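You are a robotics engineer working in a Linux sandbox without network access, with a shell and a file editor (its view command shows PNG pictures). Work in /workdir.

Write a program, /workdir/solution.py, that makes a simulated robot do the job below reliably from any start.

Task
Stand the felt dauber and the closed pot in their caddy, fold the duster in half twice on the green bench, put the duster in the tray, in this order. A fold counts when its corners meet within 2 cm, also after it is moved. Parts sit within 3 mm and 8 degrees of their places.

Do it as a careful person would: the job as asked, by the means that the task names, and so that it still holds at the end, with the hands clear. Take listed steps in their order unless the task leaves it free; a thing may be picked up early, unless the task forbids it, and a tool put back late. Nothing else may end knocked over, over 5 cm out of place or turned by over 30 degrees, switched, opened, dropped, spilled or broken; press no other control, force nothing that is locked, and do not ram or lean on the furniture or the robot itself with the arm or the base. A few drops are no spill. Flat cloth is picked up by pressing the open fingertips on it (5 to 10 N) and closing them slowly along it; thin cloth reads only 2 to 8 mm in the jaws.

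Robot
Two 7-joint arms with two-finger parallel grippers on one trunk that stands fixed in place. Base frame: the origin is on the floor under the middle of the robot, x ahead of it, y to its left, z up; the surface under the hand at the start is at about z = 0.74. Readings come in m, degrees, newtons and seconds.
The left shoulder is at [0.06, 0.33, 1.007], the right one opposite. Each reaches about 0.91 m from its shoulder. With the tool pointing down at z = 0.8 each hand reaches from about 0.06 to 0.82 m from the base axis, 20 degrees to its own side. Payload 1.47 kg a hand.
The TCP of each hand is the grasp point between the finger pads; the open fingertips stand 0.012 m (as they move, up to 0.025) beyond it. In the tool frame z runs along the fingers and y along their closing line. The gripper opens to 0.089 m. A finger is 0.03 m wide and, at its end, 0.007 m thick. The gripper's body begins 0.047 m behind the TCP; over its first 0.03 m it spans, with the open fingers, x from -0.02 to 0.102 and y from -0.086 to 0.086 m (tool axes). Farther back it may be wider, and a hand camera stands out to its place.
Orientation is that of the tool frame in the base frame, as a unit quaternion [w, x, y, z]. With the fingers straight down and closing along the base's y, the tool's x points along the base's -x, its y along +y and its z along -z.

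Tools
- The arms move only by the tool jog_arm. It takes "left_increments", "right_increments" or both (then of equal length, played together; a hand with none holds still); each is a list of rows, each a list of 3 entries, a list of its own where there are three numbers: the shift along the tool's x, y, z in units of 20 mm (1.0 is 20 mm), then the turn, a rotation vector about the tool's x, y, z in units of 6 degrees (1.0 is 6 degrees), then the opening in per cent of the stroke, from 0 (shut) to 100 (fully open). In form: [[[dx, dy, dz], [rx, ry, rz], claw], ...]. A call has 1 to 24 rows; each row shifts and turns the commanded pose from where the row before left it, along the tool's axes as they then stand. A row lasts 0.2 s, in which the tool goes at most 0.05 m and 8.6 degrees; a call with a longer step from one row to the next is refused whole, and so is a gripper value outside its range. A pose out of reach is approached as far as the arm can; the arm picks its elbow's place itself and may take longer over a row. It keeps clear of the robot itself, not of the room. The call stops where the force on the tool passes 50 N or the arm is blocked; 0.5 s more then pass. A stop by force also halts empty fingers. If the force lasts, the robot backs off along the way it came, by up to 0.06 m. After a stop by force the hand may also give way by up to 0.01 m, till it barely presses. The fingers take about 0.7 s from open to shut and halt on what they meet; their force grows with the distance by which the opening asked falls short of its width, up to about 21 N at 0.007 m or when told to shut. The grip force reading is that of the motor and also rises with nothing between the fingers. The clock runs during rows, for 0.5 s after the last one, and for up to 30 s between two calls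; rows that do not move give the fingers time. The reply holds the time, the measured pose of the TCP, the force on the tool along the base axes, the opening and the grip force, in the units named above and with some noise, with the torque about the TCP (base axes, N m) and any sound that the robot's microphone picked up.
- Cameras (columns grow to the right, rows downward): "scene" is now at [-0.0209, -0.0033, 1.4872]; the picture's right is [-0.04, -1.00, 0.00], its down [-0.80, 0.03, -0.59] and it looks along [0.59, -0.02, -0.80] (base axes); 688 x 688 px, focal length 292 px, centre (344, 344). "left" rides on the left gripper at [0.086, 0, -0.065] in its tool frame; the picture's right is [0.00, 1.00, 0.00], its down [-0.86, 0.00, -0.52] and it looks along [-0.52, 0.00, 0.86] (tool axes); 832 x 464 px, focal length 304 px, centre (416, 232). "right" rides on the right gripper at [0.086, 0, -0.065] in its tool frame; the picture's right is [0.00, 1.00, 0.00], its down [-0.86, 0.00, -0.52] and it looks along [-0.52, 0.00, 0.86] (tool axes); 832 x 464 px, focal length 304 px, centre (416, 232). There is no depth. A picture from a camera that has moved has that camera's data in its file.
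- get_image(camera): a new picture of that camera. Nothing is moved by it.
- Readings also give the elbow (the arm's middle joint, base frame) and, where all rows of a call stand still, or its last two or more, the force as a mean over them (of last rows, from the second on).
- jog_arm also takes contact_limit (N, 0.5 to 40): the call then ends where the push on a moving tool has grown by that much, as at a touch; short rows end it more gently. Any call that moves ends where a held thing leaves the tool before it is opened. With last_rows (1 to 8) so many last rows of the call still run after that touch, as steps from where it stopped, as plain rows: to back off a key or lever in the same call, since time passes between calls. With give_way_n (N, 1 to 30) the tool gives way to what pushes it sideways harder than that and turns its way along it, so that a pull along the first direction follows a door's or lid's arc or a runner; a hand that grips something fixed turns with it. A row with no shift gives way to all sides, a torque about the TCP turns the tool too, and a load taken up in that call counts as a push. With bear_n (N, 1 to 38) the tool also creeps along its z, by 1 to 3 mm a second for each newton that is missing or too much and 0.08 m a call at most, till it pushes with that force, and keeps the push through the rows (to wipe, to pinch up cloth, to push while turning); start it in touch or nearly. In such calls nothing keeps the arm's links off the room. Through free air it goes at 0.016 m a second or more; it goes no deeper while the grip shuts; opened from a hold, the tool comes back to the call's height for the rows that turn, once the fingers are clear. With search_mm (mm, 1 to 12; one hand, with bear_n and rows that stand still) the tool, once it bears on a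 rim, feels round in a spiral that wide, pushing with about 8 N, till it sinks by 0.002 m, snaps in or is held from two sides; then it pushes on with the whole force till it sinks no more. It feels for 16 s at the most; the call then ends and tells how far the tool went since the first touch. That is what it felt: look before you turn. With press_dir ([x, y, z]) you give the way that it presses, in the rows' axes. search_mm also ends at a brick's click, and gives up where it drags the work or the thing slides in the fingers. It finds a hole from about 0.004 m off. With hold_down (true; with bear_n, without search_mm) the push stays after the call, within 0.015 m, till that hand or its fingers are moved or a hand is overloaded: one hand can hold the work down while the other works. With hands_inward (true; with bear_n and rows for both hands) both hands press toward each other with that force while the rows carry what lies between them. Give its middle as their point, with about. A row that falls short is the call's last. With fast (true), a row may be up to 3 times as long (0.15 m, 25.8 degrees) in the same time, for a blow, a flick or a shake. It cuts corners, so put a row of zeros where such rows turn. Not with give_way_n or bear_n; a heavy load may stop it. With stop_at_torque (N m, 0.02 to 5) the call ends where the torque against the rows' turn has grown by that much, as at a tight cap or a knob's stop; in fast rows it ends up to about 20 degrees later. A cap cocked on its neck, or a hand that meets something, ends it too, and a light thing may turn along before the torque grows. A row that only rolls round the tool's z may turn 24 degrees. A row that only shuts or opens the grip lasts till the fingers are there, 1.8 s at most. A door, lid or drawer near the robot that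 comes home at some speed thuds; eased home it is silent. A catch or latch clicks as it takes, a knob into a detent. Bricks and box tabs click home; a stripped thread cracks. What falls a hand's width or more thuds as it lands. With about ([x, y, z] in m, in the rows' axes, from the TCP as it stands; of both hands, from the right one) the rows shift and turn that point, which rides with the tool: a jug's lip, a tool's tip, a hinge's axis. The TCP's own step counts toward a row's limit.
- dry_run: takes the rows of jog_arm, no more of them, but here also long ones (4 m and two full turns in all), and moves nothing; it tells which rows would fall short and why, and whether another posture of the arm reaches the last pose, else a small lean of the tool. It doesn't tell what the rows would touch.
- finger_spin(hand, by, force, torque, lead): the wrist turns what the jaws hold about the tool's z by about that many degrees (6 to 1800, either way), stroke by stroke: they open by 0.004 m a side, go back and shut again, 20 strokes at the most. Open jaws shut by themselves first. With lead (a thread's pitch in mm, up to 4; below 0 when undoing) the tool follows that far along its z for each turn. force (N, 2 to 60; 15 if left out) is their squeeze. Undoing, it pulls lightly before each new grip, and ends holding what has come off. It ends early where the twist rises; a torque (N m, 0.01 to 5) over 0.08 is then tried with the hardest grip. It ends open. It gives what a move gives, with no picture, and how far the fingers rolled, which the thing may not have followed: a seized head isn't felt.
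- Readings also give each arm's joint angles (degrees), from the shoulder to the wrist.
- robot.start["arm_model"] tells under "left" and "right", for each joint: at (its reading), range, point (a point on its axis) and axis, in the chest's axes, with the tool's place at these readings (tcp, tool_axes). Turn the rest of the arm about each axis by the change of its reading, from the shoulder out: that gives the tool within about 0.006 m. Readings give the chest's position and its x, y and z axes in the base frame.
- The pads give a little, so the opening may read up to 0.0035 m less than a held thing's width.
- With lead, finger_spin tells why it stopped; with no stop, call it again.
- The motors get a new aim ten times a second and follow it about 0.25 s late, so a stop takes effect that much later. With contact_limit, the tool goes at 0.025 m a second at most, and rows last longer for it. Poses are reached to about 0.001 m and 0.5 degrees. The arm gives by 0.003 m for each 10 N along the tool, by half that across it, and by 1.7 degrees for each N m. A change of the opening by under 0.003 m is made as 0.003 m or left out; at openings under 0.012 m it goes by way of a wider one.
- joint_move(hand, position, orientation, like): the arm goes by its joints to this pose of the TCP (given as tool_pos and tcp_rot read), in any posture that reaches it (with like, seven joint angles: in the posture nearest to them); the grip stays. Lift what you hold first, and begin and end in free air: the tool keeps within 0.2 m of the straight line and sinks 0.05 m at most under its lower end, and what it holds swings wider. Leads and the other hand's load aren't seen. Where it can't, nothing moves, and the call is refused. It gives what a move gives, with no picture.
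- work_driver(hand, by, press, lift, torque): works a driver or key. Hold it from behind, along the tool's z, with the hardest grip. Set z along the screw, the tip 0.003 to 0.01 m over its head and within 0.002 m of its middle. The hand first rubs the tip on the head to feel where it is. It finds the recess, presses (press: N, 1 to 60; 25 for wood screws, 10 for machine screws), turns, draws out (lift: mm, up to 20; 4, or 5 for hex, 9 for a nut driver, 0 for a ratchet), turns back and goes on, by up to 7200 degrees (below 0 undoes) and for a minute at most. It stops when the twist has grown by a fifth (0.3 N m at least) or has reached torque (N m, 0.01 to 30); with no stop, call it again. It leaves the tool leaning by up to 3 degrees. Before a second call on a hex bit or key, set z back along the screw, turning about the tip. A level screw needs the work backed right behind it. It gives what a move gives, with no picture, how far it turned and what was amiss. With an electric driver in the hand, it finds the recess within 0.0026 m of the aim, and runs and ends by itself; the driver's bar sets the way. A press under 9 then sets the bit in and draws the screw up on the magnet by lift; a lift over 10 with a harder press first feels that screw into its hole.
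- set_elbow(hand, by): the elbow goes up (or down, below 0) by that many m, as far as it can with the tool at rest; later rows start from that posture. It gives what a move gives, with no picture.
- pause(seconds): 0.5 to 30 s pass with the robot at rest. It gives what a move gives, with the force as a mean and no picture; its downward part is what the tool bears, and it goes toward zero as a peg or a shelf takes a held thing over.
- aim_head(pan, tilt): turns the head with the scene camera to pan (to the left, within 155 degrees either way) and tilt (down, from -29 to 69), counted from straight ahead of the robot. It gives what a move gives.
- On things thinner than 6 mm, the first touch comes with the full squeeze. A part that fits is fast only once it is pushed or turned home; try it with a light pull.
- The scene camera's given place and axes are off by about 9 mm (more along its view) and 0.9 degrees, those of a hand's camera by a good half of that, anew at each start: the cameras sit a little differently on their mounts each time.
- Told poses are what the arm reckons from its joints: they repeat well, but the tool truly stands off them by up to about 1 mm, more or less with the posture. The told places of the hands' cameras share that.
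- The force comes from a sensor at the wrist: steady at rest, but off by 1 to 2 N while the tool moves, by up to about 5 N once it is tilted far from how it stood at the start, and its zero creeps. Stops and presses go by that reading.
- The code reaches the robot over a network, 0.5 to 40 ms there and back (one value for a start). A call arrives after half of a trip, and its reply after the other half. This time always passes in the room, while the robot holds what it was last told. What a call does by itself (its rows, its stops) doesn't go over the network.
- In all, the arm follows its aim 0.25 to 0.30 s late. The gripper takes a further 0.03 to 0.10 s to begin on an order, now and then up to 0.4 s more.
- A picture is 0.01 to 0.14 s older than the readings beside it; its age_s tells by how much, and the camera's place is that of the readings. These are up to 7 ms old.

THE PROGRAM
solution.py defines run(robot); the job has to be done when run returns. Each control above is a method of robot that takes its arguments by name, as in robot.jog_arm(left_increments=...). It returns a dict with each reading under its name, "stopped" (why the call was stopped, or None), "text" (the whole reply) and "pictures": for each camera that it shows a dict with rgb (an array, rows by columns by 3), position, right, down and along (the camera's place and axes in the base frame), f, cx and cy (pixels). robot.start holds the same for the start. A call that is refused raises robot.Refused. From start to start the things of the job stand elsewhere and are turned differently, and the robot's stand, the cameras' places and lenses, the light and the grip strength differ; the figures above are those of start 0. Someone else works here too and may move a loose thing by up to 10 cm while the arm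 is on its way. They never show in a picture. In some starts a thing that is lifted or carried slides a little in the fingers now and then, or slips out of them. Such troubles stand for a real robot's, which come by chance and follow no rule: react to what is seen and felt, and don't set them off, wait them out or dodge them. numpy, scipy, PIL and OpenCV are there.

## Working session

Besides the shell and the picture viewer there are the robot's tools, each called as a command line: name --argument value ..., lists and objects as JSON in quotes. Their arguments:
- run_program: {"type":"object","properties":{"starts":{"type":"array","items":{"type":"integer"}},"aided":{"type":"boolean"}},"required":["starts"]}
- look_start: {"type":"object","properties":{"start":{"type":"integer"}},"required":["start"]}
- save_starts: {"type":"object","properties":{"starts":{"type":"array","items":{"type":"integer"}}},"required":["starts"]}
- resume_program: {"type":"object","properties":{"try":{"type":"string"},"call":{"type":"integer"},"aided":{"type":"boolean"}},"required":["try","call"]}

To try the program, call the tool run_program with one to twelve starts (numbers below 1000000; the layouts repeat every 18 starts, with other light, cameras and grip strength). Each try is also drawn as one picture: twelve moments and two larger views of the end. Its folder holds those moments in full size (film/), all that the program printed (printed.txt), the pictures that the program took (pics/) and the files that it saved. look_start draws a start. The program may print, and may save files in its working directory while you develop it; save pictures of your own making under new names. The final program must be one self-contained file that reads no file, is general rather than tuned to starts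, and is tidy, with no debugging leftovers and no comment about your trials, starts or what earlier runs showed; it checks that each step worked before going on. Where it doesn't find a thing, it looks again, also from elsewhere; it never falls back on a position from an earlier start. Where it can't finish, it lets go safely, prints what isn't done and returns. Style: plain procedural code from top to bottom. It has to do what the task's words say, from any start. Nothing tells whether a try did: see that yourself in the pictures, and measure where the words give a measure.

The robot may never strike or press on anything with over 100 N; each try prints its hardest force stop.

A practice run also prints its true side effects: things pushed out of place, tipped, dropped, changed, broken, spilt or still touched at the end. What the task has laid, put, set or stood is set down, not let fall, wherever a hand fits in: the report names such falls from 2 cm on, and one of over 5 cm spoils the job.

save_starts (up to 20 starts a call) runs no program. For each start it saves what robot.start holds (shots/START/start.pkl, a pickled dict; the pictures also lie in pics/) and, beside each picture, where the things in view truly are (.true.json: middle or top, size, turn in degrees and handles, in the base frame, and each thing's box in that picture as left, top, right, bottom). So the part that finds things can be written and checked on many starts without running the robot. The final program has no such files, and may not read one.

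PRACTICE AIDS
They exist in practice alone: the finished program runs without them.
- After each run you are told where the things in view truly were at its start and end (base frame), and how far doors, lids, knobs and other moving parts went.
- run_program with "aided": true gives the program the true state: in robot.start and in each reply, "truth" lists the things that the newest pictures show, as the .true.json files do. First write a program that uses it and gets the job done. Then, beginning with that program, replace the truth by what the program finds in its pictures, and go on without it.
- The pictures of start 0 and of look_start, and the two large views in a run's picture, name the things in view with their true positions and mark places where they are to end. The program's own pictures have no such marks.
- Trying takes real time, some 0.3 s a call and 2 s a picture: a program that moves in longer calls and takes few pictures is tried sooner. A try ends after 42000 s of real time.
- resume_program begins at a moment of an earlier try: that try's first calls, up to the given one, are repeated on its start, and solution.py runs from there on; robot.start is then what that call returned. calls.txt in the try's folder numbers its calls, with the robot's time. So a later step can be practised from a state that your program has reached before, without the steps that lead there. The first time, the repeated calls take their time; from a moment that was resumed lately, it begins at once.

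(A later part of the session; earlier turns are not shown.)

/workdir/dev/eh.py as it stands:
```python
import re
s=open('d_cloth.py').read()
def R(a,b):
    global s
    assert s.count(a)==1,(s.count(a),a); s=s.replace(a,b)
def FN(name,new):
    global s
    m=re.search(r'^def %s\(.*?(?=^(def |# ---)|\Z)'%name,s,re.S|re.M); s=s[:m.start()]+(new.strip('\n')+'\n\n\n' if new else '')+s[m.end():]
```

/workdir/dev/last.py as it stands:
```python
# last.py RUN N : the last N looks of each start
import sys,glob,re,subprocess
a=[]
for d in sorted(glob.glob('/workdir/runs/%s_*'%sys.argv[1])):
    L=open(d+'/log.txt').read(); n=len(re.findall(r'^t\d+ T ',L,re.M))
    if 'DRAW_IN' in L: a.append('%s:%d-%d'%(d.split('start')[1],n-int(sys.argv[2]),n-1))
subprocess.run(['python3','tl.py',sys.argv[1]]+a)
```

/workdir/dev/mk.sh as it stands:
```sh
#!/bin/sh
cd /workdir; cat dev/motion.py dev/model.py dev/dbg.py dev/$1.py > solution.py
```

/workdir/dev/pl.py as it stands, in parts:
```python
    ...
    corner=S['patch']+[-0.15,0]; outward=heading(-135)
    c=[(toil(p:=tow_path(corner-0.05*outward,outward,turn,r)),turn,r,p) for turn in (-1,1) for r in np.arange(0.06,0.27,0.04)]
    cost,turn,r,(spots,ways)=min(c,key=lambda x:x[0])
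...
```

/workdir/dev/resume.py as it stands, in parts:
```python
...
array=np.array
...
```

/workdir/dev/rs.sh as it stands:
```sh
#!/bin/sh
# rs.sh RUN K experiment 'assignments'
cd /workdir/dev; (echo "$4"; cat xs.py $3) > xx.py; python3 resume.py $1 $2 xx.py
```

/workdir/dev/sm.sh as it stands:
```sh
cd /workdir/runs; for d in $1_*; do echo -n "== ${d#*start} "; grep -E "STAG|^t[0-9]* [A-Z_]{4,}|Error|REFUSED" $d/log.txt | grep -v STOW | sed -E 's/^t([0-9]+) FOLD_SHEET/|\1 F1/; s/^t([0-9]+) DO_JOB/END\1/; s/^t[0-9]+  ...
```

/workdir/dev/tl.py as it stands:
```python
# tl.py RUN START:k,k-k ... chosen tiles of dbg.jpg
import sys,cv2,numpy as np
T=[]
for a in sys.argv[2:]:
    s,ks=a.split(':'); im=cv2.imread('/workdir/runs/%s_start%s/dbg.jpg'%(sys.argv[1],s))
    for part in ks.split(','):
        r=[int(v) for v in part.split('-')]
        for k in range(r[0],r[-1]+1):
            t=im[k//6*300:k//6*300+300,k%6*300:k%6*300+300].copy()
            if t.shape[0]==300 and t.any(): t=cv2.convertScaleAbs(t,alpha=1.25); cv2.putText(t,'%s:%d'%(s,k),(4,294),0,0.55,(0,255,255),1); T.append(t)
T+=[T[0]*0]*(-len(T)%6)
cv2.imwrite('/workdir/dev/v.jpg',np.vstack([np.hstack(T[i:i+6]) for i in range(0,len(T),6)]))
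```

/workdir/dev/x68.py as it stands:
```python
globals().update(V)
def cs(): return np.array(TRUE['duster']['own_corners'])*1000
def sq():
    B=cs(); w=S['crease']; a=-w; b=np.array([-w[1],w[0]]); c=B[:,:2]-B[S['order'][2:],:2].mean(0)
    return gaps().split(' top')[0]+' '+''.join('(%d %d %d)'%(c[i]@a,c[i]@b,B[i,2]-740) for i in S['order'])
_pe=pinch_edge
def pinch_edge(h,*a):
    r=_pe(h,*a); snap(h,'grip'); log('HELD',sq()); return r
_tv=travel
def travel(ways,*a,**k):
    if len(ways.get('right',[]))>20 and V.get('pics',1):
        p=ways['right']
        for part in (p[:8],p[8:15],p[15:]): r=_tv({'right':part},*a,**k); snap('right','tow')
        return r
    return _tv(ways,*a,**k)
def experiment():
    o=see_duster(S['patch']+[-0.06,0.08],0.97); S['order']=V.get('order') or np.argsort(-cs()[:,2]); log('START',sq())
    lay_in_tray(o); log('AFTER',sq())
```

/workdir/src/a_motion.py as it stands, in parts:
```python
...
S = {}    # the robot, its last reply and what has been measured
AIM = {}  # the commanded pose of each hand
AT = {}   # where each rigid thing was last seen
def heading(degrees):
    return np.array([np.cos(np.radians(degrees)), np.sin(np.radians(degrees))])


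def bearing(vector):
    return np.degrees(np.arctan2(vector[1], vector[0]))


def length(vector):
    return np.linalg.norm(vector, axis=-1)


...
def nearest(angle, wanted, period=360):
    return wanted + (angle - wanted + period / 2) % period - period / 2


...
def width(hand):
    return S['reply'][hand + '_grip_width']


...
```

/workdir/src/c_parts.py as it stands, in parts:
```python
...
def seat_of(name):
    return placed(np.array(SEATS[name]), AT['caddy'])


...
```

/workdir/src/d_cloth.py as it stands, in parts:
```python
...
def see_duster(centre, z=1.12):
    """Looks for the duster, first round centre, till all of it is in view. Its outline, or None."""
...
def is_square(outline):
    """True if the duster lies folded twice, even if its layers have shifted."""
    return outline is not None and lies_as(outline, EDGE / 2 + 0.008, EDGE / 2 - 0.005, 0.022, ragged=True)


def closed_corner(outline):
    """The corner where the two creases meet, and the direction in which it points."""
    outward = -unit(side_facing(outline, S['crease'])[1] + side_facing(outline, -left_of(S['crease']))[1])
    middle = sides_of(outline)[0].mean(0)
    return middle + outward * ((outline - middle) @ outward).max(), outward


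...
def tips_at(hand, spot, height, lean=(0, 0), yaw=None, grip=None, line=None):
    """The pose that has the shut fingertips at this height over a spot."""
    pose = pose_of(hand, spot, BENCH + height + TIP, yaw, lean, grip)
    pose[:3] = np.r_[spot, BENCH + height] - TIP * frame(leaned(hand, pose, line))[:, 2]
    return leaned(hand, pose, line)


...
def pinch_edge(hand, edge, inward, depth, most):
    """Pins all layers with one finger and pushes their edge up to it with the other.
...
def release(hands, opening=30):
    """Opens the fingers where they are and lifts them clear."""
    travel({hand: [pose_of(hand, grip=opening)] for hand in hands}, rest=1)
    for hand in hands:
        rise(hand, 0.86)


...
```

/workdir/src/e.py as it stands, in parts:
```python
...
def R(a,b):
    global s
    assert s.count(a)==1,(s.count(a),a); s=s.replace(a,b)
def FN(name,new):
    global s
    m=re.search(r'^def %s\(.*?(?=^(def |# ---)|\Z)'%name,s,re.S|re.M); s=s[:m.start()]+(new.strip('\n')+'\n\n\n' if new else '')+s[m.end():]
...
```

```bash
cd /workdir/dev; sh sm.sh 182 | sed -E 's/CHECK//g; s/\([-0-9 ]+\)g[0-9]+//g; s/EDGE//g'; python3 tf.py 182; python3 last.py 182 1
```

```text
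== 290 S S S S S O S |739 F1 
== 291 S S |283 F1 STRIPg6,8 42 7.7>7.7 F2 BEFOREg13 g16 E12  50 3.5>3.5 DRAW_IN g23 E24  LAY False gap 23 
== 292 S S S |406 F1 STRIPg6,10 42 8.4>7.6 F2 S S S |811 F1 STRIPg7,18 42 8.8>6.0 F2 BEFOREg42 g25 E41  IRON g29 E25  FORCED 50 3.2>3.2 DRAW_IN g42 E45  LAY False gap 42 
== 293 S |300 F1 STRIPg5,10 42 12.4>12.4 F2 S S S S S S |738 F1 STRIPg12,15 42 3.2>3.2 F2 BEFOREg44 g27 E15  50 3.6>3.6 DRAW_IN g32 E28  LAY False gap 32 
== 294 S S S S O 
== 295 S |243 F1 STRIPg7,10 42 8.0>4.6 F2 BEFOREg11 g9 E8  50 3.4>3.4 DRAW_IN g10 E15  LAY True END369 gap 10 
== 296 S S S |453 F1 STRIPg4,8 42 6.0>6.0 F2 BEFOREg8 g8 E4  50 2.4>2.4 DRAW_IN g13 E8  LAY True END582 gap 13 
== 298 S S S |414 F1 STRIPg8,9 42 12.9>12.9 F2 S S S S O S |1166 F1 STRIPg2,22 42 5.9>5.9 F2 BEFOREg28 g23 E26  IRON g22 E24  FORCED 50 2.6>2.6 DRAW_IN g43 E43  LAY False gap 43 
== 299 S S |364 F1 STRIPg4,7 42 7.2>7.2 F2 BEFOREg12 g11 E9  50 2.4>2.4 DRAW_IN g36 E30  LAY False gap 36 
== 300 S S S S |441 F1 STRIPg5,11 42 8.1>3.9 F2 BEFOREg19 g21 E20  IRON g10 E7  50 2.5>2.5 DRAW_IN g53 LAY False gap 53 
== 302 S S S S S S O 
== 305 S S |342 F1 STRIPg6,7 42 6.7>6.7 F2 BEFOREg9 g8 E7  50 2.3>2.3 DRAW_IN g30 E28  LAY False gap 30 
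182_start291 diag -125 got -134 len 173 model-got [1, 3, 7, 11, 17, 22]
182_start292 diag -120 got -129 len 169 model-got [0, 3, 7, 11, 17, 22]
182_start293 diag -115 got -116 len 164 model-got [-7, -5, -1, 3, 8, 13]
182_start295 diag -48 got -67 len 176 model-got [31, 25, 20, 16, 11, 7]
182_start296 diag -38 got -36 len 172 model-got [11, 5, 0, -4, -9, -14]
182_start298 diag -133 got -137 len 164 model-got [-7, -4, 0, 5, 13, 20]
182_start299 diag -113 got -116 len 173 model-got [-2, 0, 2, 5, 9, 11]
182_start300 diag -138 got -143 len 167 model-got [-5, -2, 2, 6, 13, 19]
182_start305 diag -111 got -114 len 171 model-got [-5, -3, 1, 4, 9, 13]
```

View /workdir/dev/v.jpg

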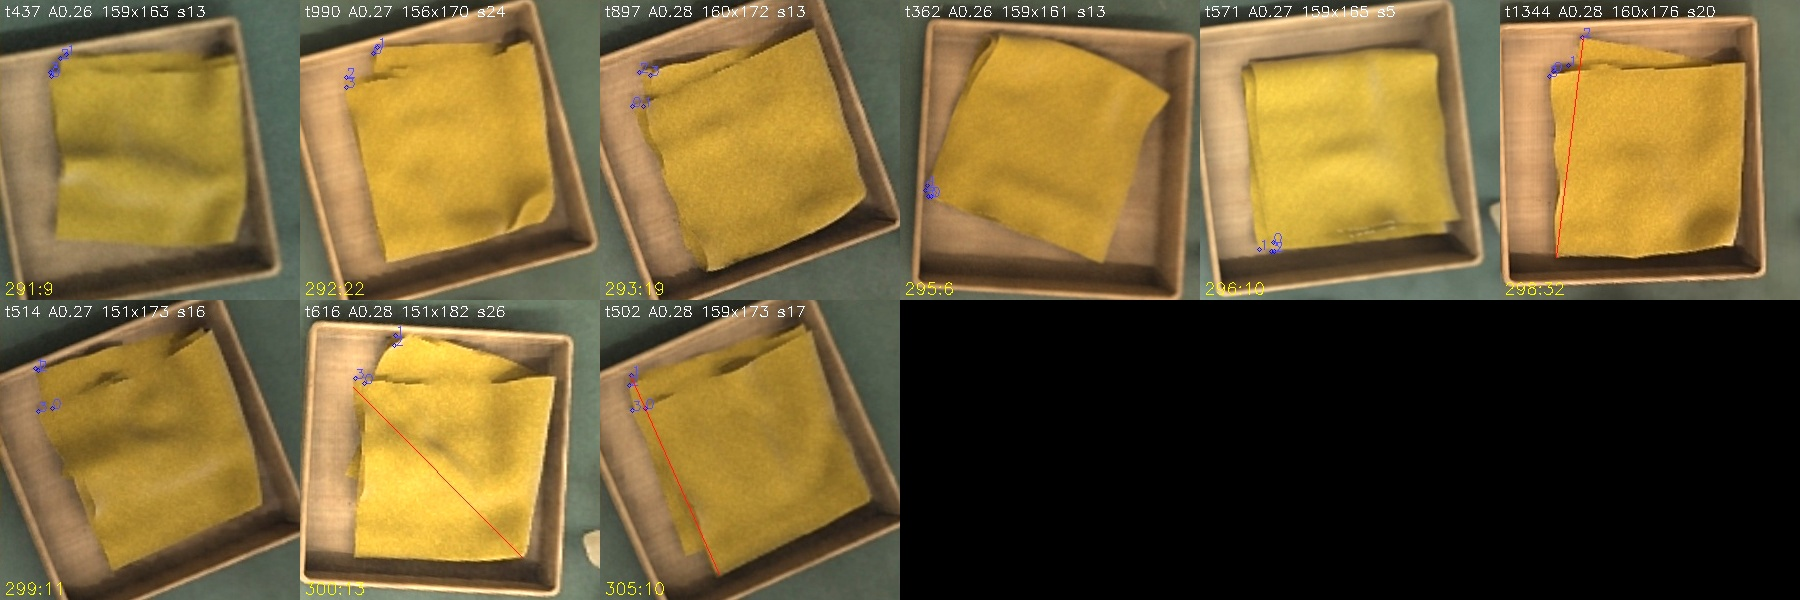

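```bash
cd /workdir/src; cat ../dev/eh.py - > e.py <<'E'
FN('tow_path','''
def tow_path(start, outward, slant, run_in):
    """Spots and directions for a hand that tows the duster like a trailer, at a slant, into the tray's far right corner."""
    across = nearest(AT['tray'][3], -90, 90)
    way = heading(across + slant)
    first, last = start - 0.12 * outward, AT['tray'][:2] + 0.085 * heading(across + 35) - 0.12 * way
    axle = BPoly(np.array([first, first + 0.05 * outward, last - run_in * way, last - run_in / 2 * way, last])[:, None], [0, 1])
    t = np.linspace(0, 1, 25) ** 1.5
    ways = axle(t, 1) / length(axle(t, 1))[:, None]
    return axle(t) + 0.12 * ways, ways
''')
FN('toil','''
def toil(path):
    """How poor a tow is: for coming over the rim askew to the tray's diagonal and for passing close to the caddy."""
    spots, ways = path
    room = min(length(spots - 0.068 * ways - seat_of(name)[:2]).min() for name in ('pot', 'dauber'))
    askew = abs(nearest(bearing(ways.T) - AT['tray'][3] - 45, 0, 90))
    return np.interp([-0.1, -0.05, 0], -length(spots - spots[-1]), askew).mean() + 1000 * max(0.13 - room, 0)
''')
FN('draw_in','''
def take_corner(outline):
    """Grips the folded duster by its closed corner, anew where the jaws hold too few layers. The way it points, or None."""
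    for depth in (0.05, 0.056, 0.05):
        corner, outward = closed_corner(outline)
        if pinch_edge('right', corner, -outward, depth, 0.02) and width('right') > 0.0027:
            break
        release(['right'], 45)
        outline = see_duster(outline.mean(0), 0.97)
        if not is_square(outline):
            return None
    else:
        return outward if pinch_edge('right', corner, -outward, 0.06, 0.02) else None
    return outward


def draw_in(outward):
    """Tows the duster, which is held by the corner that points outward, low over the rim into the tray and lets go."""
    spots, ways = min((tow_path(AIM['right'][:2], outward, slant, run_in)
                       for slant in (35, 40, 45) for run_in in np.arange(0.06, 0.27, 0.02)), key=toil)
    yaws = AIM['right'][3] + nearest(bearing(ways.T) - bearing(outward), 0)
    heights = np.minimum(np.interp(length(spots - spots[-1]), [0, 0.04, 0.1], [0.022, 0.045, 0.06]), 0.015 + 0.3 * length(spots - spots[0]))
    if travel({'right': [tips_at('right', spot, height, yaw=yaw) for spot, height, yaw in zip(spots, heights, yaws)]}, 0.015):
        for s, height, grip in ((0, 0.022, 25), (0.004, 0.036, 30), (0.03, 0.045, 40)):
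            travel({'right': [tips_at('right', spots[-1] + s * ways[-1], height, grip=grip)]}, 0.015, rest=2)
    release(['right'], 40)
    S['crease'] = heading(bearing(ways[-1]) + 40)
''')
R("    draw_in(outline)\n","""    outward = take_corner(outline)
    if outward is None:
        return False
    draw_in(outward)
""")
R("< 0.112\n","< 0.12\n")
open('d_cloth.py','w').write(s.rstrip('\n')+'\n')
E
python3 e.py; cd ../dev; python3 - <<'E'
s=open('pl.py').read()
s=s.replace("for turn in (-1,1) for r in np.arange(0.06,0.27,0.04)","for turn in (35,40,45) for r in np.arange(0.06,0.27,0.02)")
open('pl.py','w').write(s)
E
python3 pl.py; cp v.jpg v2.jpg; grep -nE "^t[0-9]+ (T |EDGE)" ../runs/182_start305/log.txt | tail -5 | cut -c1-60; sh rs.sh 182_start305 8 x68.py "V=dict()"; sed -n 20,23p ../runs/182_start305/calls.txt | cut -c1-200
```

```text
16 35 0.2 14 | 17 35 0.08 26 | 0 45 0.26 1 | 1 35 0.1 21 | 2 40 0.26 8 | 3 35 0.2 16 | 4 35 0.26 13 | 5 35 0.12 20 | 6 35 0.06 14 | 7 35 0.26 12 | 8 35 0.26 12 | 9 40 0.26 5 | 10 35 0.26 11 | 11 40 0.06 25 | 12 35 0.26 12 | 13 45 0.26 1 | 14 45 0.26 2 | 15 45 0.26 1 | 84:t409 T A0.26 158x160 s5 gap 8 top 15 (477 237 4)(474 239 
87:t435 EDGE50 2.3>2.3
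89:t462 T A0.28 158x171 s17 gap 30 top 30 (684 -153 10)(711 
101:t494 T A0.17 91x158 s87 
102:t502 T A0.28 159x173 s17 gap 30 top 30 (684 -153 10)(711
['262 462.0 s get_image\n']
20 28.9 s get_image
21 29.9 s jog_arm
22 32.5 s jog_arm
23 33.6 s jog_arm
```

View /workdir/dev/v2.jpg

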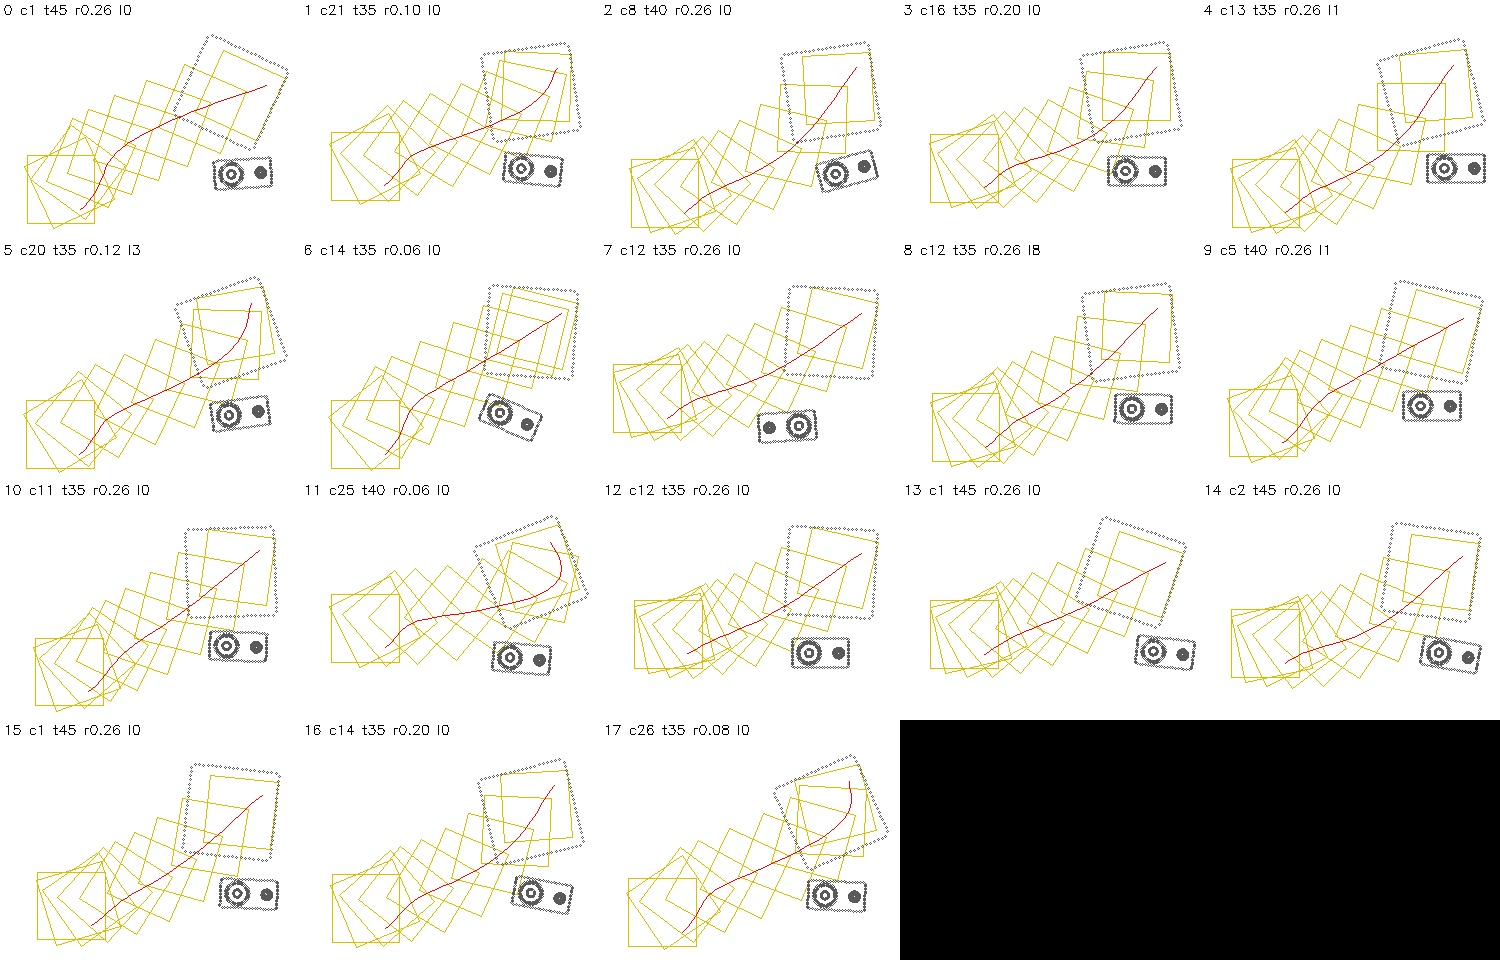

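```bash
cd /workdir/src; cat mk.sh; wc -l *.py; cat e_main.py
```

```text
#!/bin/sh
cd /workdir/src
if [ "$1" = final ]; then cat [a-e]_*.py > ../solution.py; else cat [a-e]_*.py z_*.py $1 > ../solution.py; fi
python3 -m pyflakes ../solution.py 2>/dev/null || python3 -m py_compile ../solution.py
  214 a_motion.py
  226 b_sight.py
  144 c_parts.py
  601 d_cloth.py
   62 e.py
   54 e_main.py
  106 z_dev.py
 1407 total


# ---------------------------------------------------------------- the job

def begin(robot):
    S.update(robot=robot, reply=robot.start, model=robot.start['arm_model'], chest=np.array(robot.start['chest position']))
    AT.clear()
    for hand, side in SIDE.items():
        picture = robot.start['pictures'][hand]['rgb']
        S[hand + ' mount'], S[hand + ' green'] = find_mount(picture), bench_colour(picture)
        yaw = bearing(pos(hand) - shoulder(hand)) + side * (robot.start[hand + '_joint angles'][6] + 170)
        AIM[hand] = np.array([0, 0, 0, yaw, 0, 0, 100.])
        AIM[hand] = measured(hand)


def do_job():
    """Does the steps in their order. Gives what is not done, or None."""
    hover('left', (0.42, 0.42), 1.08, 270)
    S['corner'] = find_bench(look('left'))
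    if not survey(['caddy', 'dauber', 'pot', 'lid', 'tray']):
        return 'nothing is put away, since the caddy, the tray or one of the parts was not found'
    for name in ('dauber', 'pot', 'lid'):
        if not stow(name):
            return f'the {name} is not in its place, and the steps after that are left'
    for _ in range(10):
        survey(['tray'])
        mark_out()
        outline = fold_duster()
        if outline is None:
            return 'the duster is not folded and not in the tray'
        if lay_in_tray(outline):
            return next((f'the {name} has left its place' for name in ('dauber', 'lid') if not stow(name)), None)
    return 'the duster does not lie folded in the tray'


def set_down(hand):
    """Lowers what the hand still holds till it bears, and lets go."""
    AIM[hand] = measured(hand)
    if 0.0008 < width(hand) < 0.06 and S['reply'][hand + '_grip_force'] > 3:
        move(hand, z=BENCH + TIP + 0.005, grip=0, step=0.005, contact_limit=4)
    release([hand], 100)


def run(robot):
    begin(robot)
    try:
        left_over = do_job()
    except robot.Refused as refusal:
        left_over = f'the job was broken off, since the robot refused a move ({refusal})'
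        for hand in SIDE:
            set_down(hand)
    for hand in SIDE:
        park(hand)
    print(f'Not done: {left_over}.' if left_over else 'Done.')
```

```bash
cd /workdir/src; cat d_cloth.py | head -520
```

```text
# ---------------------------------------------------------------- seeing the duster

EDGE = 0.31   # the duster's side
BLUR = 0.004  # by how much cloth looks wider than it is


def area(outline):
    return np.sum(outline[:, 0] * np.roll(outline[:, 1], -1) - outline[:, 1] * np.roll(outline[:, 0], -1)) / 2


def cover(outline):
    return area(outline) / EDGE ** 2


def mark_out():
    """Finds the middle of the free patch of bench between its left edge and the rigid things."""
    near, left = S['corner']
    right = others()[:, 1].max() + 0.005
    S['patch'] = np.array([max(near + 0.025, 0.32) + EDGE / 2, min((left + right) / 2, right + 0.19, left - 0.165)])


def trace_duster(view, centre, z):
    """The duster's outline at height z, as points 1 mm apart that run anticlockwise, or None."""
    colour, grid = chart(view, view['colour'], centre, 0.35, z, 0.001)
    (near, left), x, y = S['corner'], grid[..., 0], grid[..., 1]
    green = (x > near + 0.01) & (y < left - 0.01) & (y > others()[:, 1].max() + 0.01)
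    yellow = np.where(green, colour[..., 0] - colour[..., 1] > 0.42, colour[..., 1] < -0.33) & (y < left + 0.06)
    yellow = cv2.morphologyEx(yellow.astype(np.uint8), cv2.MORPH_OPEN, np.ones((3, 3), np.uint8))
    contours = [c for c in cv2.findContours(yellow, cv2.RETR_EXTERNAL, cv2.CHAIN_APPROX_NONE)[0] if cv2.contourArea(c) > 5000]
    if not contours:
        return None
    columns, rows = max(contours, key=cv2.contourArea)[:, 0].T
    points = gaussian_filter1d(grid[rows, columns, :2], 1.5, axis=0, mode='wrap')
    run = np.r_[0, np.cumsum(length(np.diff(points, axis=0)))]
    points = np.stack([np.interp(np.arange(0, run[-1], 0.001), run, axis) for axis in points.T], 1)
    return points if area(points) > 0 else points[::-1]


def see_duster(centre, z=1.12):
    """Looks for the duster, first round centre, till all of it is in view. Its outline, or None."""
    spots = [S['patch'], AT['tray'][:2], AT['caddy'][:2]]
    for _ in range(5):
        hand = 'left' if centre[1] > S['patch'][1] - 0.15 else 'right'
        park(OTHER[hand])
        hover(hand, centre + [0, 0.4 * (z - 0.895)], z, 180 * SIDE[hand] + 90, 100)
        view = S['view'] = look(hand)
        outline = trace_duster(view, centre, BENCH + (0.01 if length(centre - AT['tray'][:2]) < 0.05 else 0.002))
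        if outline is None:
            centre, spots, z = spots[0], spots[1:] + spots[:1], 1.12
            continue
        rows = project(view, np.c_[outline, np.full(len(outline), BENCH)])[:, 1]
        if 3 < rows.min() and rows.max() < 320:
            break
        centre, z = (outline.min(0) + outline.max(0)) / 2 + [0, 0.03 if rows.min() <= 3 else -0.03], 1.12
    return outline


def vertices(outline):
    """The outline's sharp points: their numbers, the angles there and the directions that halve them."""
    ahead, behind = (bearing((np.roll(outline, k, 0) - outline).T) for k in (-25, 25))
    angle = (behind - ahead) % 360
    sharp = np.flatnonzero((angle == minimum_filter1d(angle, 41, mode='wrap')) & (angle < 150))
    return [(i, angle[i], heading(ahead[i] + angle[i] / 2)) for i in sharp]


def cramped(spot):
    return length(others()[:, :2] - spot).min() < 0.035


def by_hand(a, b):
    """Two spots in the order left hand, right hand."""
    return (a, b) if heading(60) @ (a - b) > 0 else (b, a)


def nearer_hand(spot):
    return min(SIDE, key=lambda hand: length(spot - shoulder(hand)[:2]))


def strain(hand, spot, line=None):
    """By how many degrees the hand has to lean to reach a spot on the bench."""
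    return length(leaned(hand, pose_of(hand, spot, BENCH + TIP, 0, (0, 0)), line)[4:6])


def best_edge(outline, inward=None):
    """The two vertices, in anticlockwise order, that look most like the ends of one of the duster's edges, or None.

    If a direction is given, the duster has to lie on that side of the edge.
    """
    choices = [(12, None)]
    points = [v for v in vertices(outline) if not cramped(outline[v[0]] + 0.03 * v[2])]
    for a in points:
        for b in points:
            ends, chord = outline[[a[0], b[0]]], outline[b[0]] - outline[a[0]]
            if 0.17 < length(chord) < EDGE + 0.05 and (inward is None or left_of(unit(chord)) @ inward > 0.8):
                between = np.roll(outline, -a[0], 0)[:(b[0] - a[0]) % len(outline)]
                bulge = abs((between - ends[0]) @ left_of(unit(chord))).max()
                flaw = abs(length(chord) - EDGE) / 0.03 + (abs(a[1] - 92) + abs(b[1] - 92)) / 30 + bulge / 0.02
                flaw += sum(map(strain, SIDE, by_hand(*ends))) / 8 - 0.7 * left_of(unit(chord)) @ S['hem']
                flaw += 1.5 * sum(length(ends - tried).max() < 0.04 for tried in S['in vain'])
                choices.append((flaw, (a, b)))
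    return min(choices, key=lambda choice: choice[0])[1]


def sides_of(outline):
    """The middles of the four sides of a duster that lies as a rectangle, anticlockwise, and how far its outline strays from them."""
    box = cv2.boxPoints(cv2.minAreaRect((outline * 1000).astype(np.float32))).astype(float) / 1000
    box = box if area(box) > 0 else box[::-1]
    middles, stray = [], 0
    for a, b in zip(box, np.roll(box, -1, 0)):
        along, inward = (outline - (a + b) / 2) @ unit(b - a), (outline - a) @ left_of(unit(b - a))
        side = (abs(along) < length(b - a) / 2 - 0.02) & (inward < np.ptp(inward) / 2)
        middles.append((a + b) / 2 + np.median(inward[side]) * left_of(unit(b - a)))
        stray = max(stray, np.ptp(inward[side]))
    return np.array(middles), stray


def side_facing(outline, way):
    """The middle of the side that faces this way, and the direction from there into the duster."""
    middles = sides_of(outline)[0]
    side = np.argmax(middles @ way)
    return middles[side], unit(middles[side - 2] - middles[side])


def lies_as(outline, long, short, slack, ragged=False):
    """True if the outline is a rectangle of about these measures, with straight sides unless they may be ragged."""
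    middles, stray = sides_of(outline)
    measures = np.sort(length(middles[:2] - middles[2:])) - BLUR
    return (ragged or stray < 2 * slack) and (abs(measures - [short, long]) < slack).all()


def is_square(outline):
    """True if the duster lies folded twice, even if its layers have shifted."""
    return outline is not None and lies_as(outline, EDGE / 2 + 0.008, EDGE / 2 - 0.005, 0.022, ragged=True)


def closed_corner(outline):
    """The corner where the two creases meet, and the direction in which it points."""
    outward = -unit(side_facing(outline, S['crease'])[1] + side_facing(outline, -left_of(S['crease']))[1])
    middle = sides_of(outline)[0].mean(0)
    return middle + outward * ((outline - middle) @ outward).max(), outward


def layer_edges(light):
    """Where a map shows fine lines that are dark toward its first rows, as the edges of layers are."""
    rows, columns = np.mgrid[-12:13, -12:13]
    strongest = 0
    for c, s in heading(np.arange(-75, 76, 10)).T:
        across, along = rows * c + columns * s, columns * c - rows * s
        fine, broad = (across * np.exp(-(across / blur) ** 2 / 2 - (along / 6) ** 2 / 2) / blur ** 3 for blur in (1.2, 4))
        strongest = np.maximum(strongest, cv2.filter2D(light, -1, (fine - broad) / (fine - broad)[across > 0].clip(0).sum()))
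    return (strongest > 0.03).astype(np.float32)


def stagger(outline):
    """Looks closely at the open corner of the folded duster. The way from the top layer's corner to the outermost one.

    The top layer ends as far out as a wedge can be pushed from the duster's middle without meeting an edge.
    """
    closed, inward = closed_corner(outline)
    corner = 2 * sides_of(outline)[0].mean(0) - closed
    hand = nearer_hand(corner)
    park(OTHER[hand])
    hover(hand, corner - 0.015 * inward, 0.83, nearest(bearing(inward), 180 * SIDE[hand]), 100, 10 * inward)
    view = look(hand)
    depth, aside = np.mgrid[-0.025:0.065:0.0005, -0.05:0.05:0.0005]
    spots = corner + depth[..., None] * inward + aside[..., None] * left_of(inward)
    pixels = project(view, np.dstack([spots, np.full(depth.shape, BENCH + (0.011 if from_tray(outline) < 0.15 else 0.006))]))
    edges = layer_edges(cv2.remap(view['colour'][..., 2].astype(np.float32), pixels.astype(np.float32), None, cv2.INTER_LINEAR))
    rows, columns = np.mgrid[0:61, -50:51]
    met = cv2.filter2D(edges, -1, (abs(columns) <= 0.65 * rows).astype(np.float32), anchor=(50, 0), borderType=cv2.BORDER_CONSTANT)
    regions = cv2.connectedComponents((met < 12).astype(np.uint8))[1]
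    top = spots[regions == regions[-1, 100]][0] - 0.003 * inward
    tips = outline[np.argmin(outline @ heading(bearing(inward) + np.array([-30, 0, 30])), 0)]
    return max(tips - top, key=length)


def corners_meet(outline):
    """True if the duster lies folded twice with its corners together. A top half that is too long shows in its measures."""
    return is_square(outline) and lies_as(outline, EDGE / 2 + 0.006, EDGE / 2, 0.012) and length(stagger(outline)) < 0.017


def from_tray(outline):
    """How far the duster reaches from the tray's middle toward any of its walls."""
    return abs((outline - AT['tray'][:2]) @ heading(AT['tray'][3] + np.array([0, 90]))).max()


# ---------------------------------------------------------------- touching the duster

def has_cloth(hand):
    return 0.0008 <= width(hand) < 0.03


def share(gap):
    return gap / STROKE * 100


def tips_at(hand, spot, height, lean=(0, 0), yaw=None, grip=None, line=None):
    """The pose that has the shut fingertips at this height over a spot."""
    pose = pose_of(hand, spot, BENCH + height + TIP, yaw, lean, grip)
    pose[:3] = np.r_[spot, BENCH + height] - TIP * frame(leaned(hand, pose, line))[:, 2]
    return leaned(hand, pose, line)


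def level_lean(hand, spot, along):
    """The lean that reaches a spot and keeps fingers level that are apart along a direction; none, if that takes too much."""
    lean = leaned(hand, pose_of(hand, spot, 0.86, 0, (0, 0)), left_of(along))[4:6]
    return lean if length(lean) < 22 else np.zeros(2)


def straddle(hand, spot, along, gap):
    """Brings the fingers over a spot, level with each other and a gap apart along a direction."""
    park(OTHER[hand])
    yaw = nearest(bearing(along) + 90, 180 * SIDE[hand], 180)
    return hover(hand, spot, 0.85, yaw, share(gap), level_lean(hand, spot, along))


def touch(hands):
    """Lowers the fingertips till they touch. Gives the loads that were felt just before."""
    travel({hand: [pose_of(hand, z=BENCH + 0.055)] for hand in hands}, rest=2)
    idle = [load(hand) for hand in hands]
    for hand in hands:
        move(hand, z=BENCH + 0.008, step=0.005, contact_limit=3)
    return idle


def gather(hands, force):
    """Presses the fingertips on the cloth and shuts them along it."""
    parts = np.r_[1, 1, 1, np.linspace(1, 0, 8), 0, 0]
    play({hand: [pose_of(hand, grip=AIM[hand][6] * part) for part in parts] for hand in hands}, bear_n=force)


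def pinch(hands, force=8):
    """Comes down on the cloth and gathers it, again where the fingers stay empty. True if each hand has it."""
    start = {hand: pose_of(hand, z=BENCH + 0.055) for hand in hands}
    for _ in range(2):
        travel({hand: [pose_of(hand, z=BENCH + 0.055), start[hand]] for hand in hands})
        touch(hands)
        gather(hands, force)
        hands = [hand for hand in hands if not has_cloth(hand)]
        if not hands:
            return True
        force = 10
    return False


def pinch_edge(hand, edge, inward, depth, most):
    """Pins all layers with one finger and pushes their edge up to it with the other.

    A bunch thicker than most lies crosswise and is gripped anew. True if the hand has the cloth.
    """
    span, tilt = depth + 0.007, 1.5
    if not straddle(hand, edge + inward * (depth - span / 2), inward, span):
        return False
    roll = AIM[hand][4:6].copy()
    move(hand, lean=roll + tilt * inward)
    idle = touch([hand])[0]
    for _ in range(3):
        play({hand: [pose_of(hand, lean=roll + tilt * inward)] * 5}, bear_n=10)
        force, torque = load(hand) - idle
        uneven = -(torque[:2] @ left_of(inward) + 0.02 * force[:2] @ inward) / max(force[2], 5) / (span + 0.007) - 0.05
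        if abs(uneven) < 0.15:
            break
        tilt += 1.6 * np.clip(uneven, -0.5, 0.5)
    pinned = AIM[hand][:2] + inward * span / 2

    def drawn_to(gaps):
        return {hand: [pose_of(hand, pinned - inward * gap / 2, lean=roll + tilt * span / max(gap, 0.02) * inward, grip=share(gap)) for gap in gaps]}

    play(drawn_to(np.r_[np.linspace(span, 0, 9)[1:], 0, 0]), bear_n=10)
    for force in (4, 3):
        if width(hand) > most:
            play(drawn_to([0.02, 0.02]), bear_n=10)
            play(drawn_to([0.012, 0.006, 0, 0, 0]), bear_n=force)
    if has_cloth(hand):
        return True
    release([hand])
    return False


def brush(hand, pinned, way):
    """Pins the cloth with one finger and strokes it with the other, which opens what is folded back on top."""
    if straddle(hand, pinned + 0.003 * way, way, 0.006):
        touch([hand])
        play({hand: [AIM[hand]] * 4}, bear_n=8)
        start = AIM[hand].copy()
        for gaps in (np.linspace(0.006, 0.084, 14), (0.084, 0.084)):
            if play({hand: [pose_of(hand, start[:2] + (gap / 2 - 0.003) * way, grip=share(gap)) for gap in gaps]}, bear_n=8):
                break
    rise(hand, 0.86)


def release(hands, opening=30):
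    """Opens the fingers where they are and lifts them clear."""
    travel({hand: [pose_of(hand, grip=opening)] for hand in hands}, rest=1)
    for hand in hands:
        rise(hand, 0.86)


def drape(hand, end, way):
    """Lowers cloth that hangs from one hand along a slope, so that it trails behind the hand, and lets go."""
    steps = ((-0.2, AIM[hand][2]), (-0.12, min(AIM[hand][2], 0.92)), (0, BENCH + 0.035))
    for _ in range(2):
        if travel({hand: [leaned(hand, pose_of(hand, end + s * way, z, lean=(0, 0))) for s, z in steps]}, 0.025) or not has_cloth(hand):
            break
    release([hand])
    S['hem'] = np.zeros(2)


def abandon():
    """After a grip is lost: lays down on the patch what a hand still holds."""
    keeper = next((hand for hand in SIDE if has_cloth(hand) and AIM[hand][2] > 0.8), None)
    release([hand for hand in SIDE if hand != keeper])
    if keeper:
        park(OTHER[keeper])
        drape(keeper, S['patch'] - [0.11, 0], heading(180))


def pair_turn():
    return nearest(bearing(AIM['left'] - AIM['right']), 60)


def hover_pair(a, b, opening):
    """Brings the hands over two spots, with their fingers closing across the line between them. True if they got there."""
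    a, b = by_hand(a, b)
    turn = nearest(bearing(a - b), 60)
    leans = [level_lean(hand, spot, heading(turn + 90)) for hand, spot in zip(SIDE, (a, b))]
    return (hover('left', a, 0.85, turn + 180, opening, leans[0]) and hover('right', b - [0, 0.15], 0.85, turn - 180, opening)
            and hover('right', b, 0.85, AIM['right'][3], lean=leans[1]))


def carry_pair(steps, span=None, step=0.025, lean=(0, 0), **options):
    """Moves both hands as one through steps of (middle, z, turn, opening); a z of None keeps the height. True if they got through."""
    span, now = span or length((AIM['left'] - AIM['right'])[:2]), pair_turn()
    return travel({hand: [leaned(hand, pose_of(hand, middle + side * span / 2 * heading(turn), z, AIM[hand][3] + turn - now, lean, grip))
                          for middle, z, turn, grip in steps] for hand, side in SIDE.items()}, step, **options)


def lift_pair(first, spot, z):
    """Lifts the cloth to the first height, then on to z over a spot, with the hands side by side."""
    middle, turn = (AIM['left'] + AIM['right'])[:2] / 2, pair_turn()
    steps = [(middle + t * (spot - middle), first + (z - first) * min(1.5 * t, 1), turn + t * (90 - turn), 0) for t in np.linspace(0, 1, 7)]
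    return carry_pair(steps + steps[-1:] * 3) and all(map(has_cloth, SIDE))


def stretch():
    """Draws the hands apart till the cloth between them is taut. The span to go on with, or None if a hand has lost it."""
    travel({hand: [pose_of(hand, (AIM[hand][0], S['patch'][1] + side * 0.2))] for hand, side in SIDE.items()}, 0.005, contact_limit=2.5)
    return length((pos('left') - pos('right'))[:2]) - 0.007 if all(map(has_cloth, SIDE)) else None


# ---------------------------------------------------------------- spreading the duster

def shake_out(outline):
    """Lifts the duster by a single layer, so that it falls open, and lays it on the patch."""
    points = sorted(vertices(outline), key=lambda v: v[1])
    spots = [outline[i] + (0.03 if angle < 70 else 0.055) * halving for i, angle, halving in points]
    spots = sorted([spot for spot in spots if not cramped(spot)] or [outline.mean(0)],
                   key=lambda spot: sum(length(spot - tried).min() < 0.03 for tried in S['in vain']))[:3]
    for spot in spots:
        S['in vain'].append(np.array([spot]))
        hand = nearer_hand(spot)
        if straddle(hand, spot, left_of(unit(spot - shoulder(hand)[:2])), 0.04) and pinch([hand], 6) and (width(hand) < 0.005 or spot is spots[-1]):
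            rise(hand, 1.15)
            return drape(hand, S['patch'] - [0.11, 0], heading(180))
        release([hand])


def spread(outline, a, b, top_only, over):
    """Takes the duster by two vertices, stretches it in the air and draws it down on the patch, turned over if that is asked.

    The edge that was held lands pointing forward, with a pleat behind it.
    """
    inward = left_of(unit(outline[b[0]] - outline[a[0]]))
    deep, opening, force = (0.013, 45, 6) if top_only else (0.005, 55, 8) if cover(outline) < 0.5 else (0.026, 45, 8)
    if not (hover_pair(*[outline[i] + 0.029 * halving + deep * inward for i, _, halving in (a, b)], opening) and pinch(SIDE, force)):
        return release(SIDE)
    way = heading(0 if (inward @ left_of(heading(pair_turn())) > 0) != over else 180)
    end = np.array([0.615 if way[0] > 0 else np.clip(S['corner'][0] + 0.15, 0.44, 0.48), S['patch'][1]])
    span = lift_pair(0.82, end - 0.26 * way, 1.06) and stretch()
    slope, landing = ([(end + s * way, z, 90, 0) for s, z in steps] for steps in (
        ((-0.27, 1.04), (-0.24, 0.99), (-0.12, 0.895)), ((-0.01, 0.815), (0.008, 0.81), (0, 0.774))))
    if not (span and carry_pair(slope, span) and carry_pair(landing, span, 0.018, 25 * way)):
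        return abandon()
    for _ in range(2):
        if carry_pair([(end + s * way, z, 90, 25) for s, z in ((0, 0.775), (0, 0.775), (0, 0.775), (-0.025, 0.825))], span, 0.02, 25 * way):
            break
    release(SIDE, 25)
    S['hem'] = way


def tug(outline, way):
    """Slides the duster by the very edge that faces this way, which draws out pleats, and a hem under the opposite edge."""
    middle, inward = side_facing(outline, way)
    along, depth = (outline - middle) @ left_of(inward), (outline - middle) @ inward
    spots = [middle + aside * left_of(inward) + (0.005 + depth[(abs(along - aside) < 0.012) & (depth < 0.1)].max(initial=-0.02)) * inward
             for aside in (-0.1, 0.1)]
    middle = np.mean(spots, 0)
    end = np.array([np.clip(middle[0] + 0.13 * way[0], max(S['corner'][0] + 0.015, 0.3), 0.76), S['patch'][1]])
    if (end - middle) @ way > 0.02 and hover_pair(*spots, 0):
        touch(SIDE)
        carry_pair([(middle, None, pair_turn(), 0)] * 2 + [(end, None, 90, 0)], step=0.018, bear_n=3)
        release(SIDE, 0)


# ---------------------------------------------------------------- folding the duster

def fold_sheet(outline):
    """Lifts the flat duster along a middle line, so that the halves hang together, and lays it down as a strip."""
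    middles = sides_of(outline)[0]
    lines = [by_hand(a + 0.018 * unit(b - a), b + 0.018 * unit(a - b)) for a, b in zip(middles[:2], middles[2:])]
    for line in sorted(lines, key=lambda ends: sum(map(strain, SIDE, ends)) - 6 * abs(unit(ends[0] - ends[1])[0])):
        if hover_pair(*line, 50):
            break
        park('right')
    else:
        return
    if not pinch(SIDE):
        return release(SIDE)
    way = heading(180)
    end = S['patch'] + 0.14 * way
    span = lift_pair(0.925, end - 0.28 * way, 0.925) and stretch()
    slope = ((-0.27, 0.905), (-0.17, 0.88), (-0.12, 0.85), (-0.06, 0.8), (-0.02, 0.775), (0, 0.772))
    if not (span and carry_pair([(end + s * way, z, 90, 0) for s, z in slope], span, 0.02)):
        return abandon()
    for _ in range(2):
        if carry_pair([(end + s * way, z, 90, 20) for s, z in ((0, 0.772), (0, 0.776), (0.04, 0.782), (0.04, 0.86))], step=0.02):
            break
    S['hem'] = np.zeros(2)


def fold_strip(outline):
    """Takes both layers at the strip's right end and carries them over in an arc to its left end."""
    middles = sides_of(outline)[0]
    start, goal = sorted(middles[np.argmax(length(middles[:2] - middles[2:]))::2], key=lambda middle: middle[1])
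    way, depth = unit(goal - start), 0.042
    S['crease'] = -way
    if not pinch_edge('left', start, way, depth, 0.0078):
        return
    radius = length(goal - start) / 2 - 0.006 - depth
    arc = [(radius * (1 - np.cos(a)), radius * np.sin(a), np.interp(a, [1.05, 2.6], [0, 30]), 0) for a in np.radians(np.r_[15:151:15, 162, 172])]
    off = [(2 * radius, 0.014, 30, 25)] * 3 + [(2 * radius + 0.025, 0.053, 30, 25), (2 * radius + 0.025, 0.078, 0, 25)]
    arc, off = ([tips_at('left', start + (depth + s) * way, height + 0.002, -lean * way, grip=grip) for s, height, lean, grip in steps] for steps in (arc, off))
    if travel({'left': arc}, 0.02) and not travel({'left': off}, 0.02):
        travel({'left': off[2:]}, 0.02)
    release(['left'])


def pat(outline):
    """Brushes the open side of the folded duster, which the grip has bent up, outward and presses it down."""
    edge, inward = side_facing(outline, -S['crease'])
    for aside in (0, 0.055):
        spot = edge + aside * left_of(inward)
        if straddle('left', spot + 0.075 * inward, left_of(inward), 0):
            travel({'left': [tips_at('left', spot + s * inward, height) for s, height in ((0.075, 0.018), (0.02, 0.012))]}, 0.015)
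            move('left', z=BENCH + 0.008, step=0.005, contact_limit=3)
            play({'left': [AIM['left']] * 6}, bear_n=15)
    rise('left', 0.86)


def iron(outline):
    """Strokes the upper half of the folded duster away from the last crease."""
    edge, inward = side_facing(outline, -S['crease'])
    for aside in (0, 0.055):
        brush('left', edge + aside * left_of(inward) + 0.095 * inward, -inward)


def ears(outline):
    """The corners of the open duster that are turned in: where each belongs and the direction in which it should point."""
    middles = sides_of(outline)[0]
    corners = middles + np.roll(middles, 1, 0) - middles.mean(0)
    ways = [unit(corner - middles.mean(0)) for corner in corners]
    return [(corner, way) for corner, way in zip(corners, ways) if ((outline - corner) @ way).max() < -0.012]


def is_flat(outline):
    return cover(outline) > 0.975 and lies_as(outline, EDGE, EDGE, 0.011) and not ears(outline)


def lay_flat(outline):
    """Works on the duster till it lies flat and open. Its outline, or None.

    A corner that stays tucked under is brought to the top by turning the duster over, and is brushed out there.
    """
    S['hem'], S['in vain'], tugs, fails, stuck = np.zeros(2), [], 0, 0, 0
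    for _ in range(70):
        if outline is None or is_flat(outline):
            return outline
        before, edge = outline, best_edge(outline)
        nearly = not tugs and cover(outline) > 0.9
        stuck += nearly
        if tugs and cover(outline) > (0.74 if tugs == 3 else 0.84):
            tug(outline, S['hem'] if tugs % 2 else -S['hem'])
            outline, tugs = see_duster(S['patch']), tugs - 1
        elif nearly and stuck % 4 == 3:
            for corner, way in ears(outline):
                brush(nearer_hand(corner), corner - 0.095 * way, way)
            outline = see_duster(S['patch'])
        elif edge and fails < 3 and from_tray(outline) > 0.14:
            spread(outline, *edge, top_only=fails > 0 and cover(outline) < 0.6, over=nearly and stuck % 4 == 2)
            outline, tugs = see_duster(S['patch']), 3 * S['hem'].any()
            if outline is not None:
                fails = fails + 1 if cover(outline) < min(cover(before) + 0.1, 0.74) else 0
                if length(outline.mean(0) - before.mean(0)) < 0.02:
                    S['in vain'].append(before[[edge[0][0], edge[1][0]]])
        else:
            shake_out(outline)
            outline, tugs, fails = see_duster(S['patch']), 0, 0
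    return None


def fold_duster():
    """Spreads the duster and folds it twice, starting over where a step has gone wrong. Its outline when folded, or None."""
    outline = see_duster(S['patch'])
    for _ in range(12):
        outline = lay_flat(outline)
        if outline is None:
            break
        fold_sheet(outline)
```

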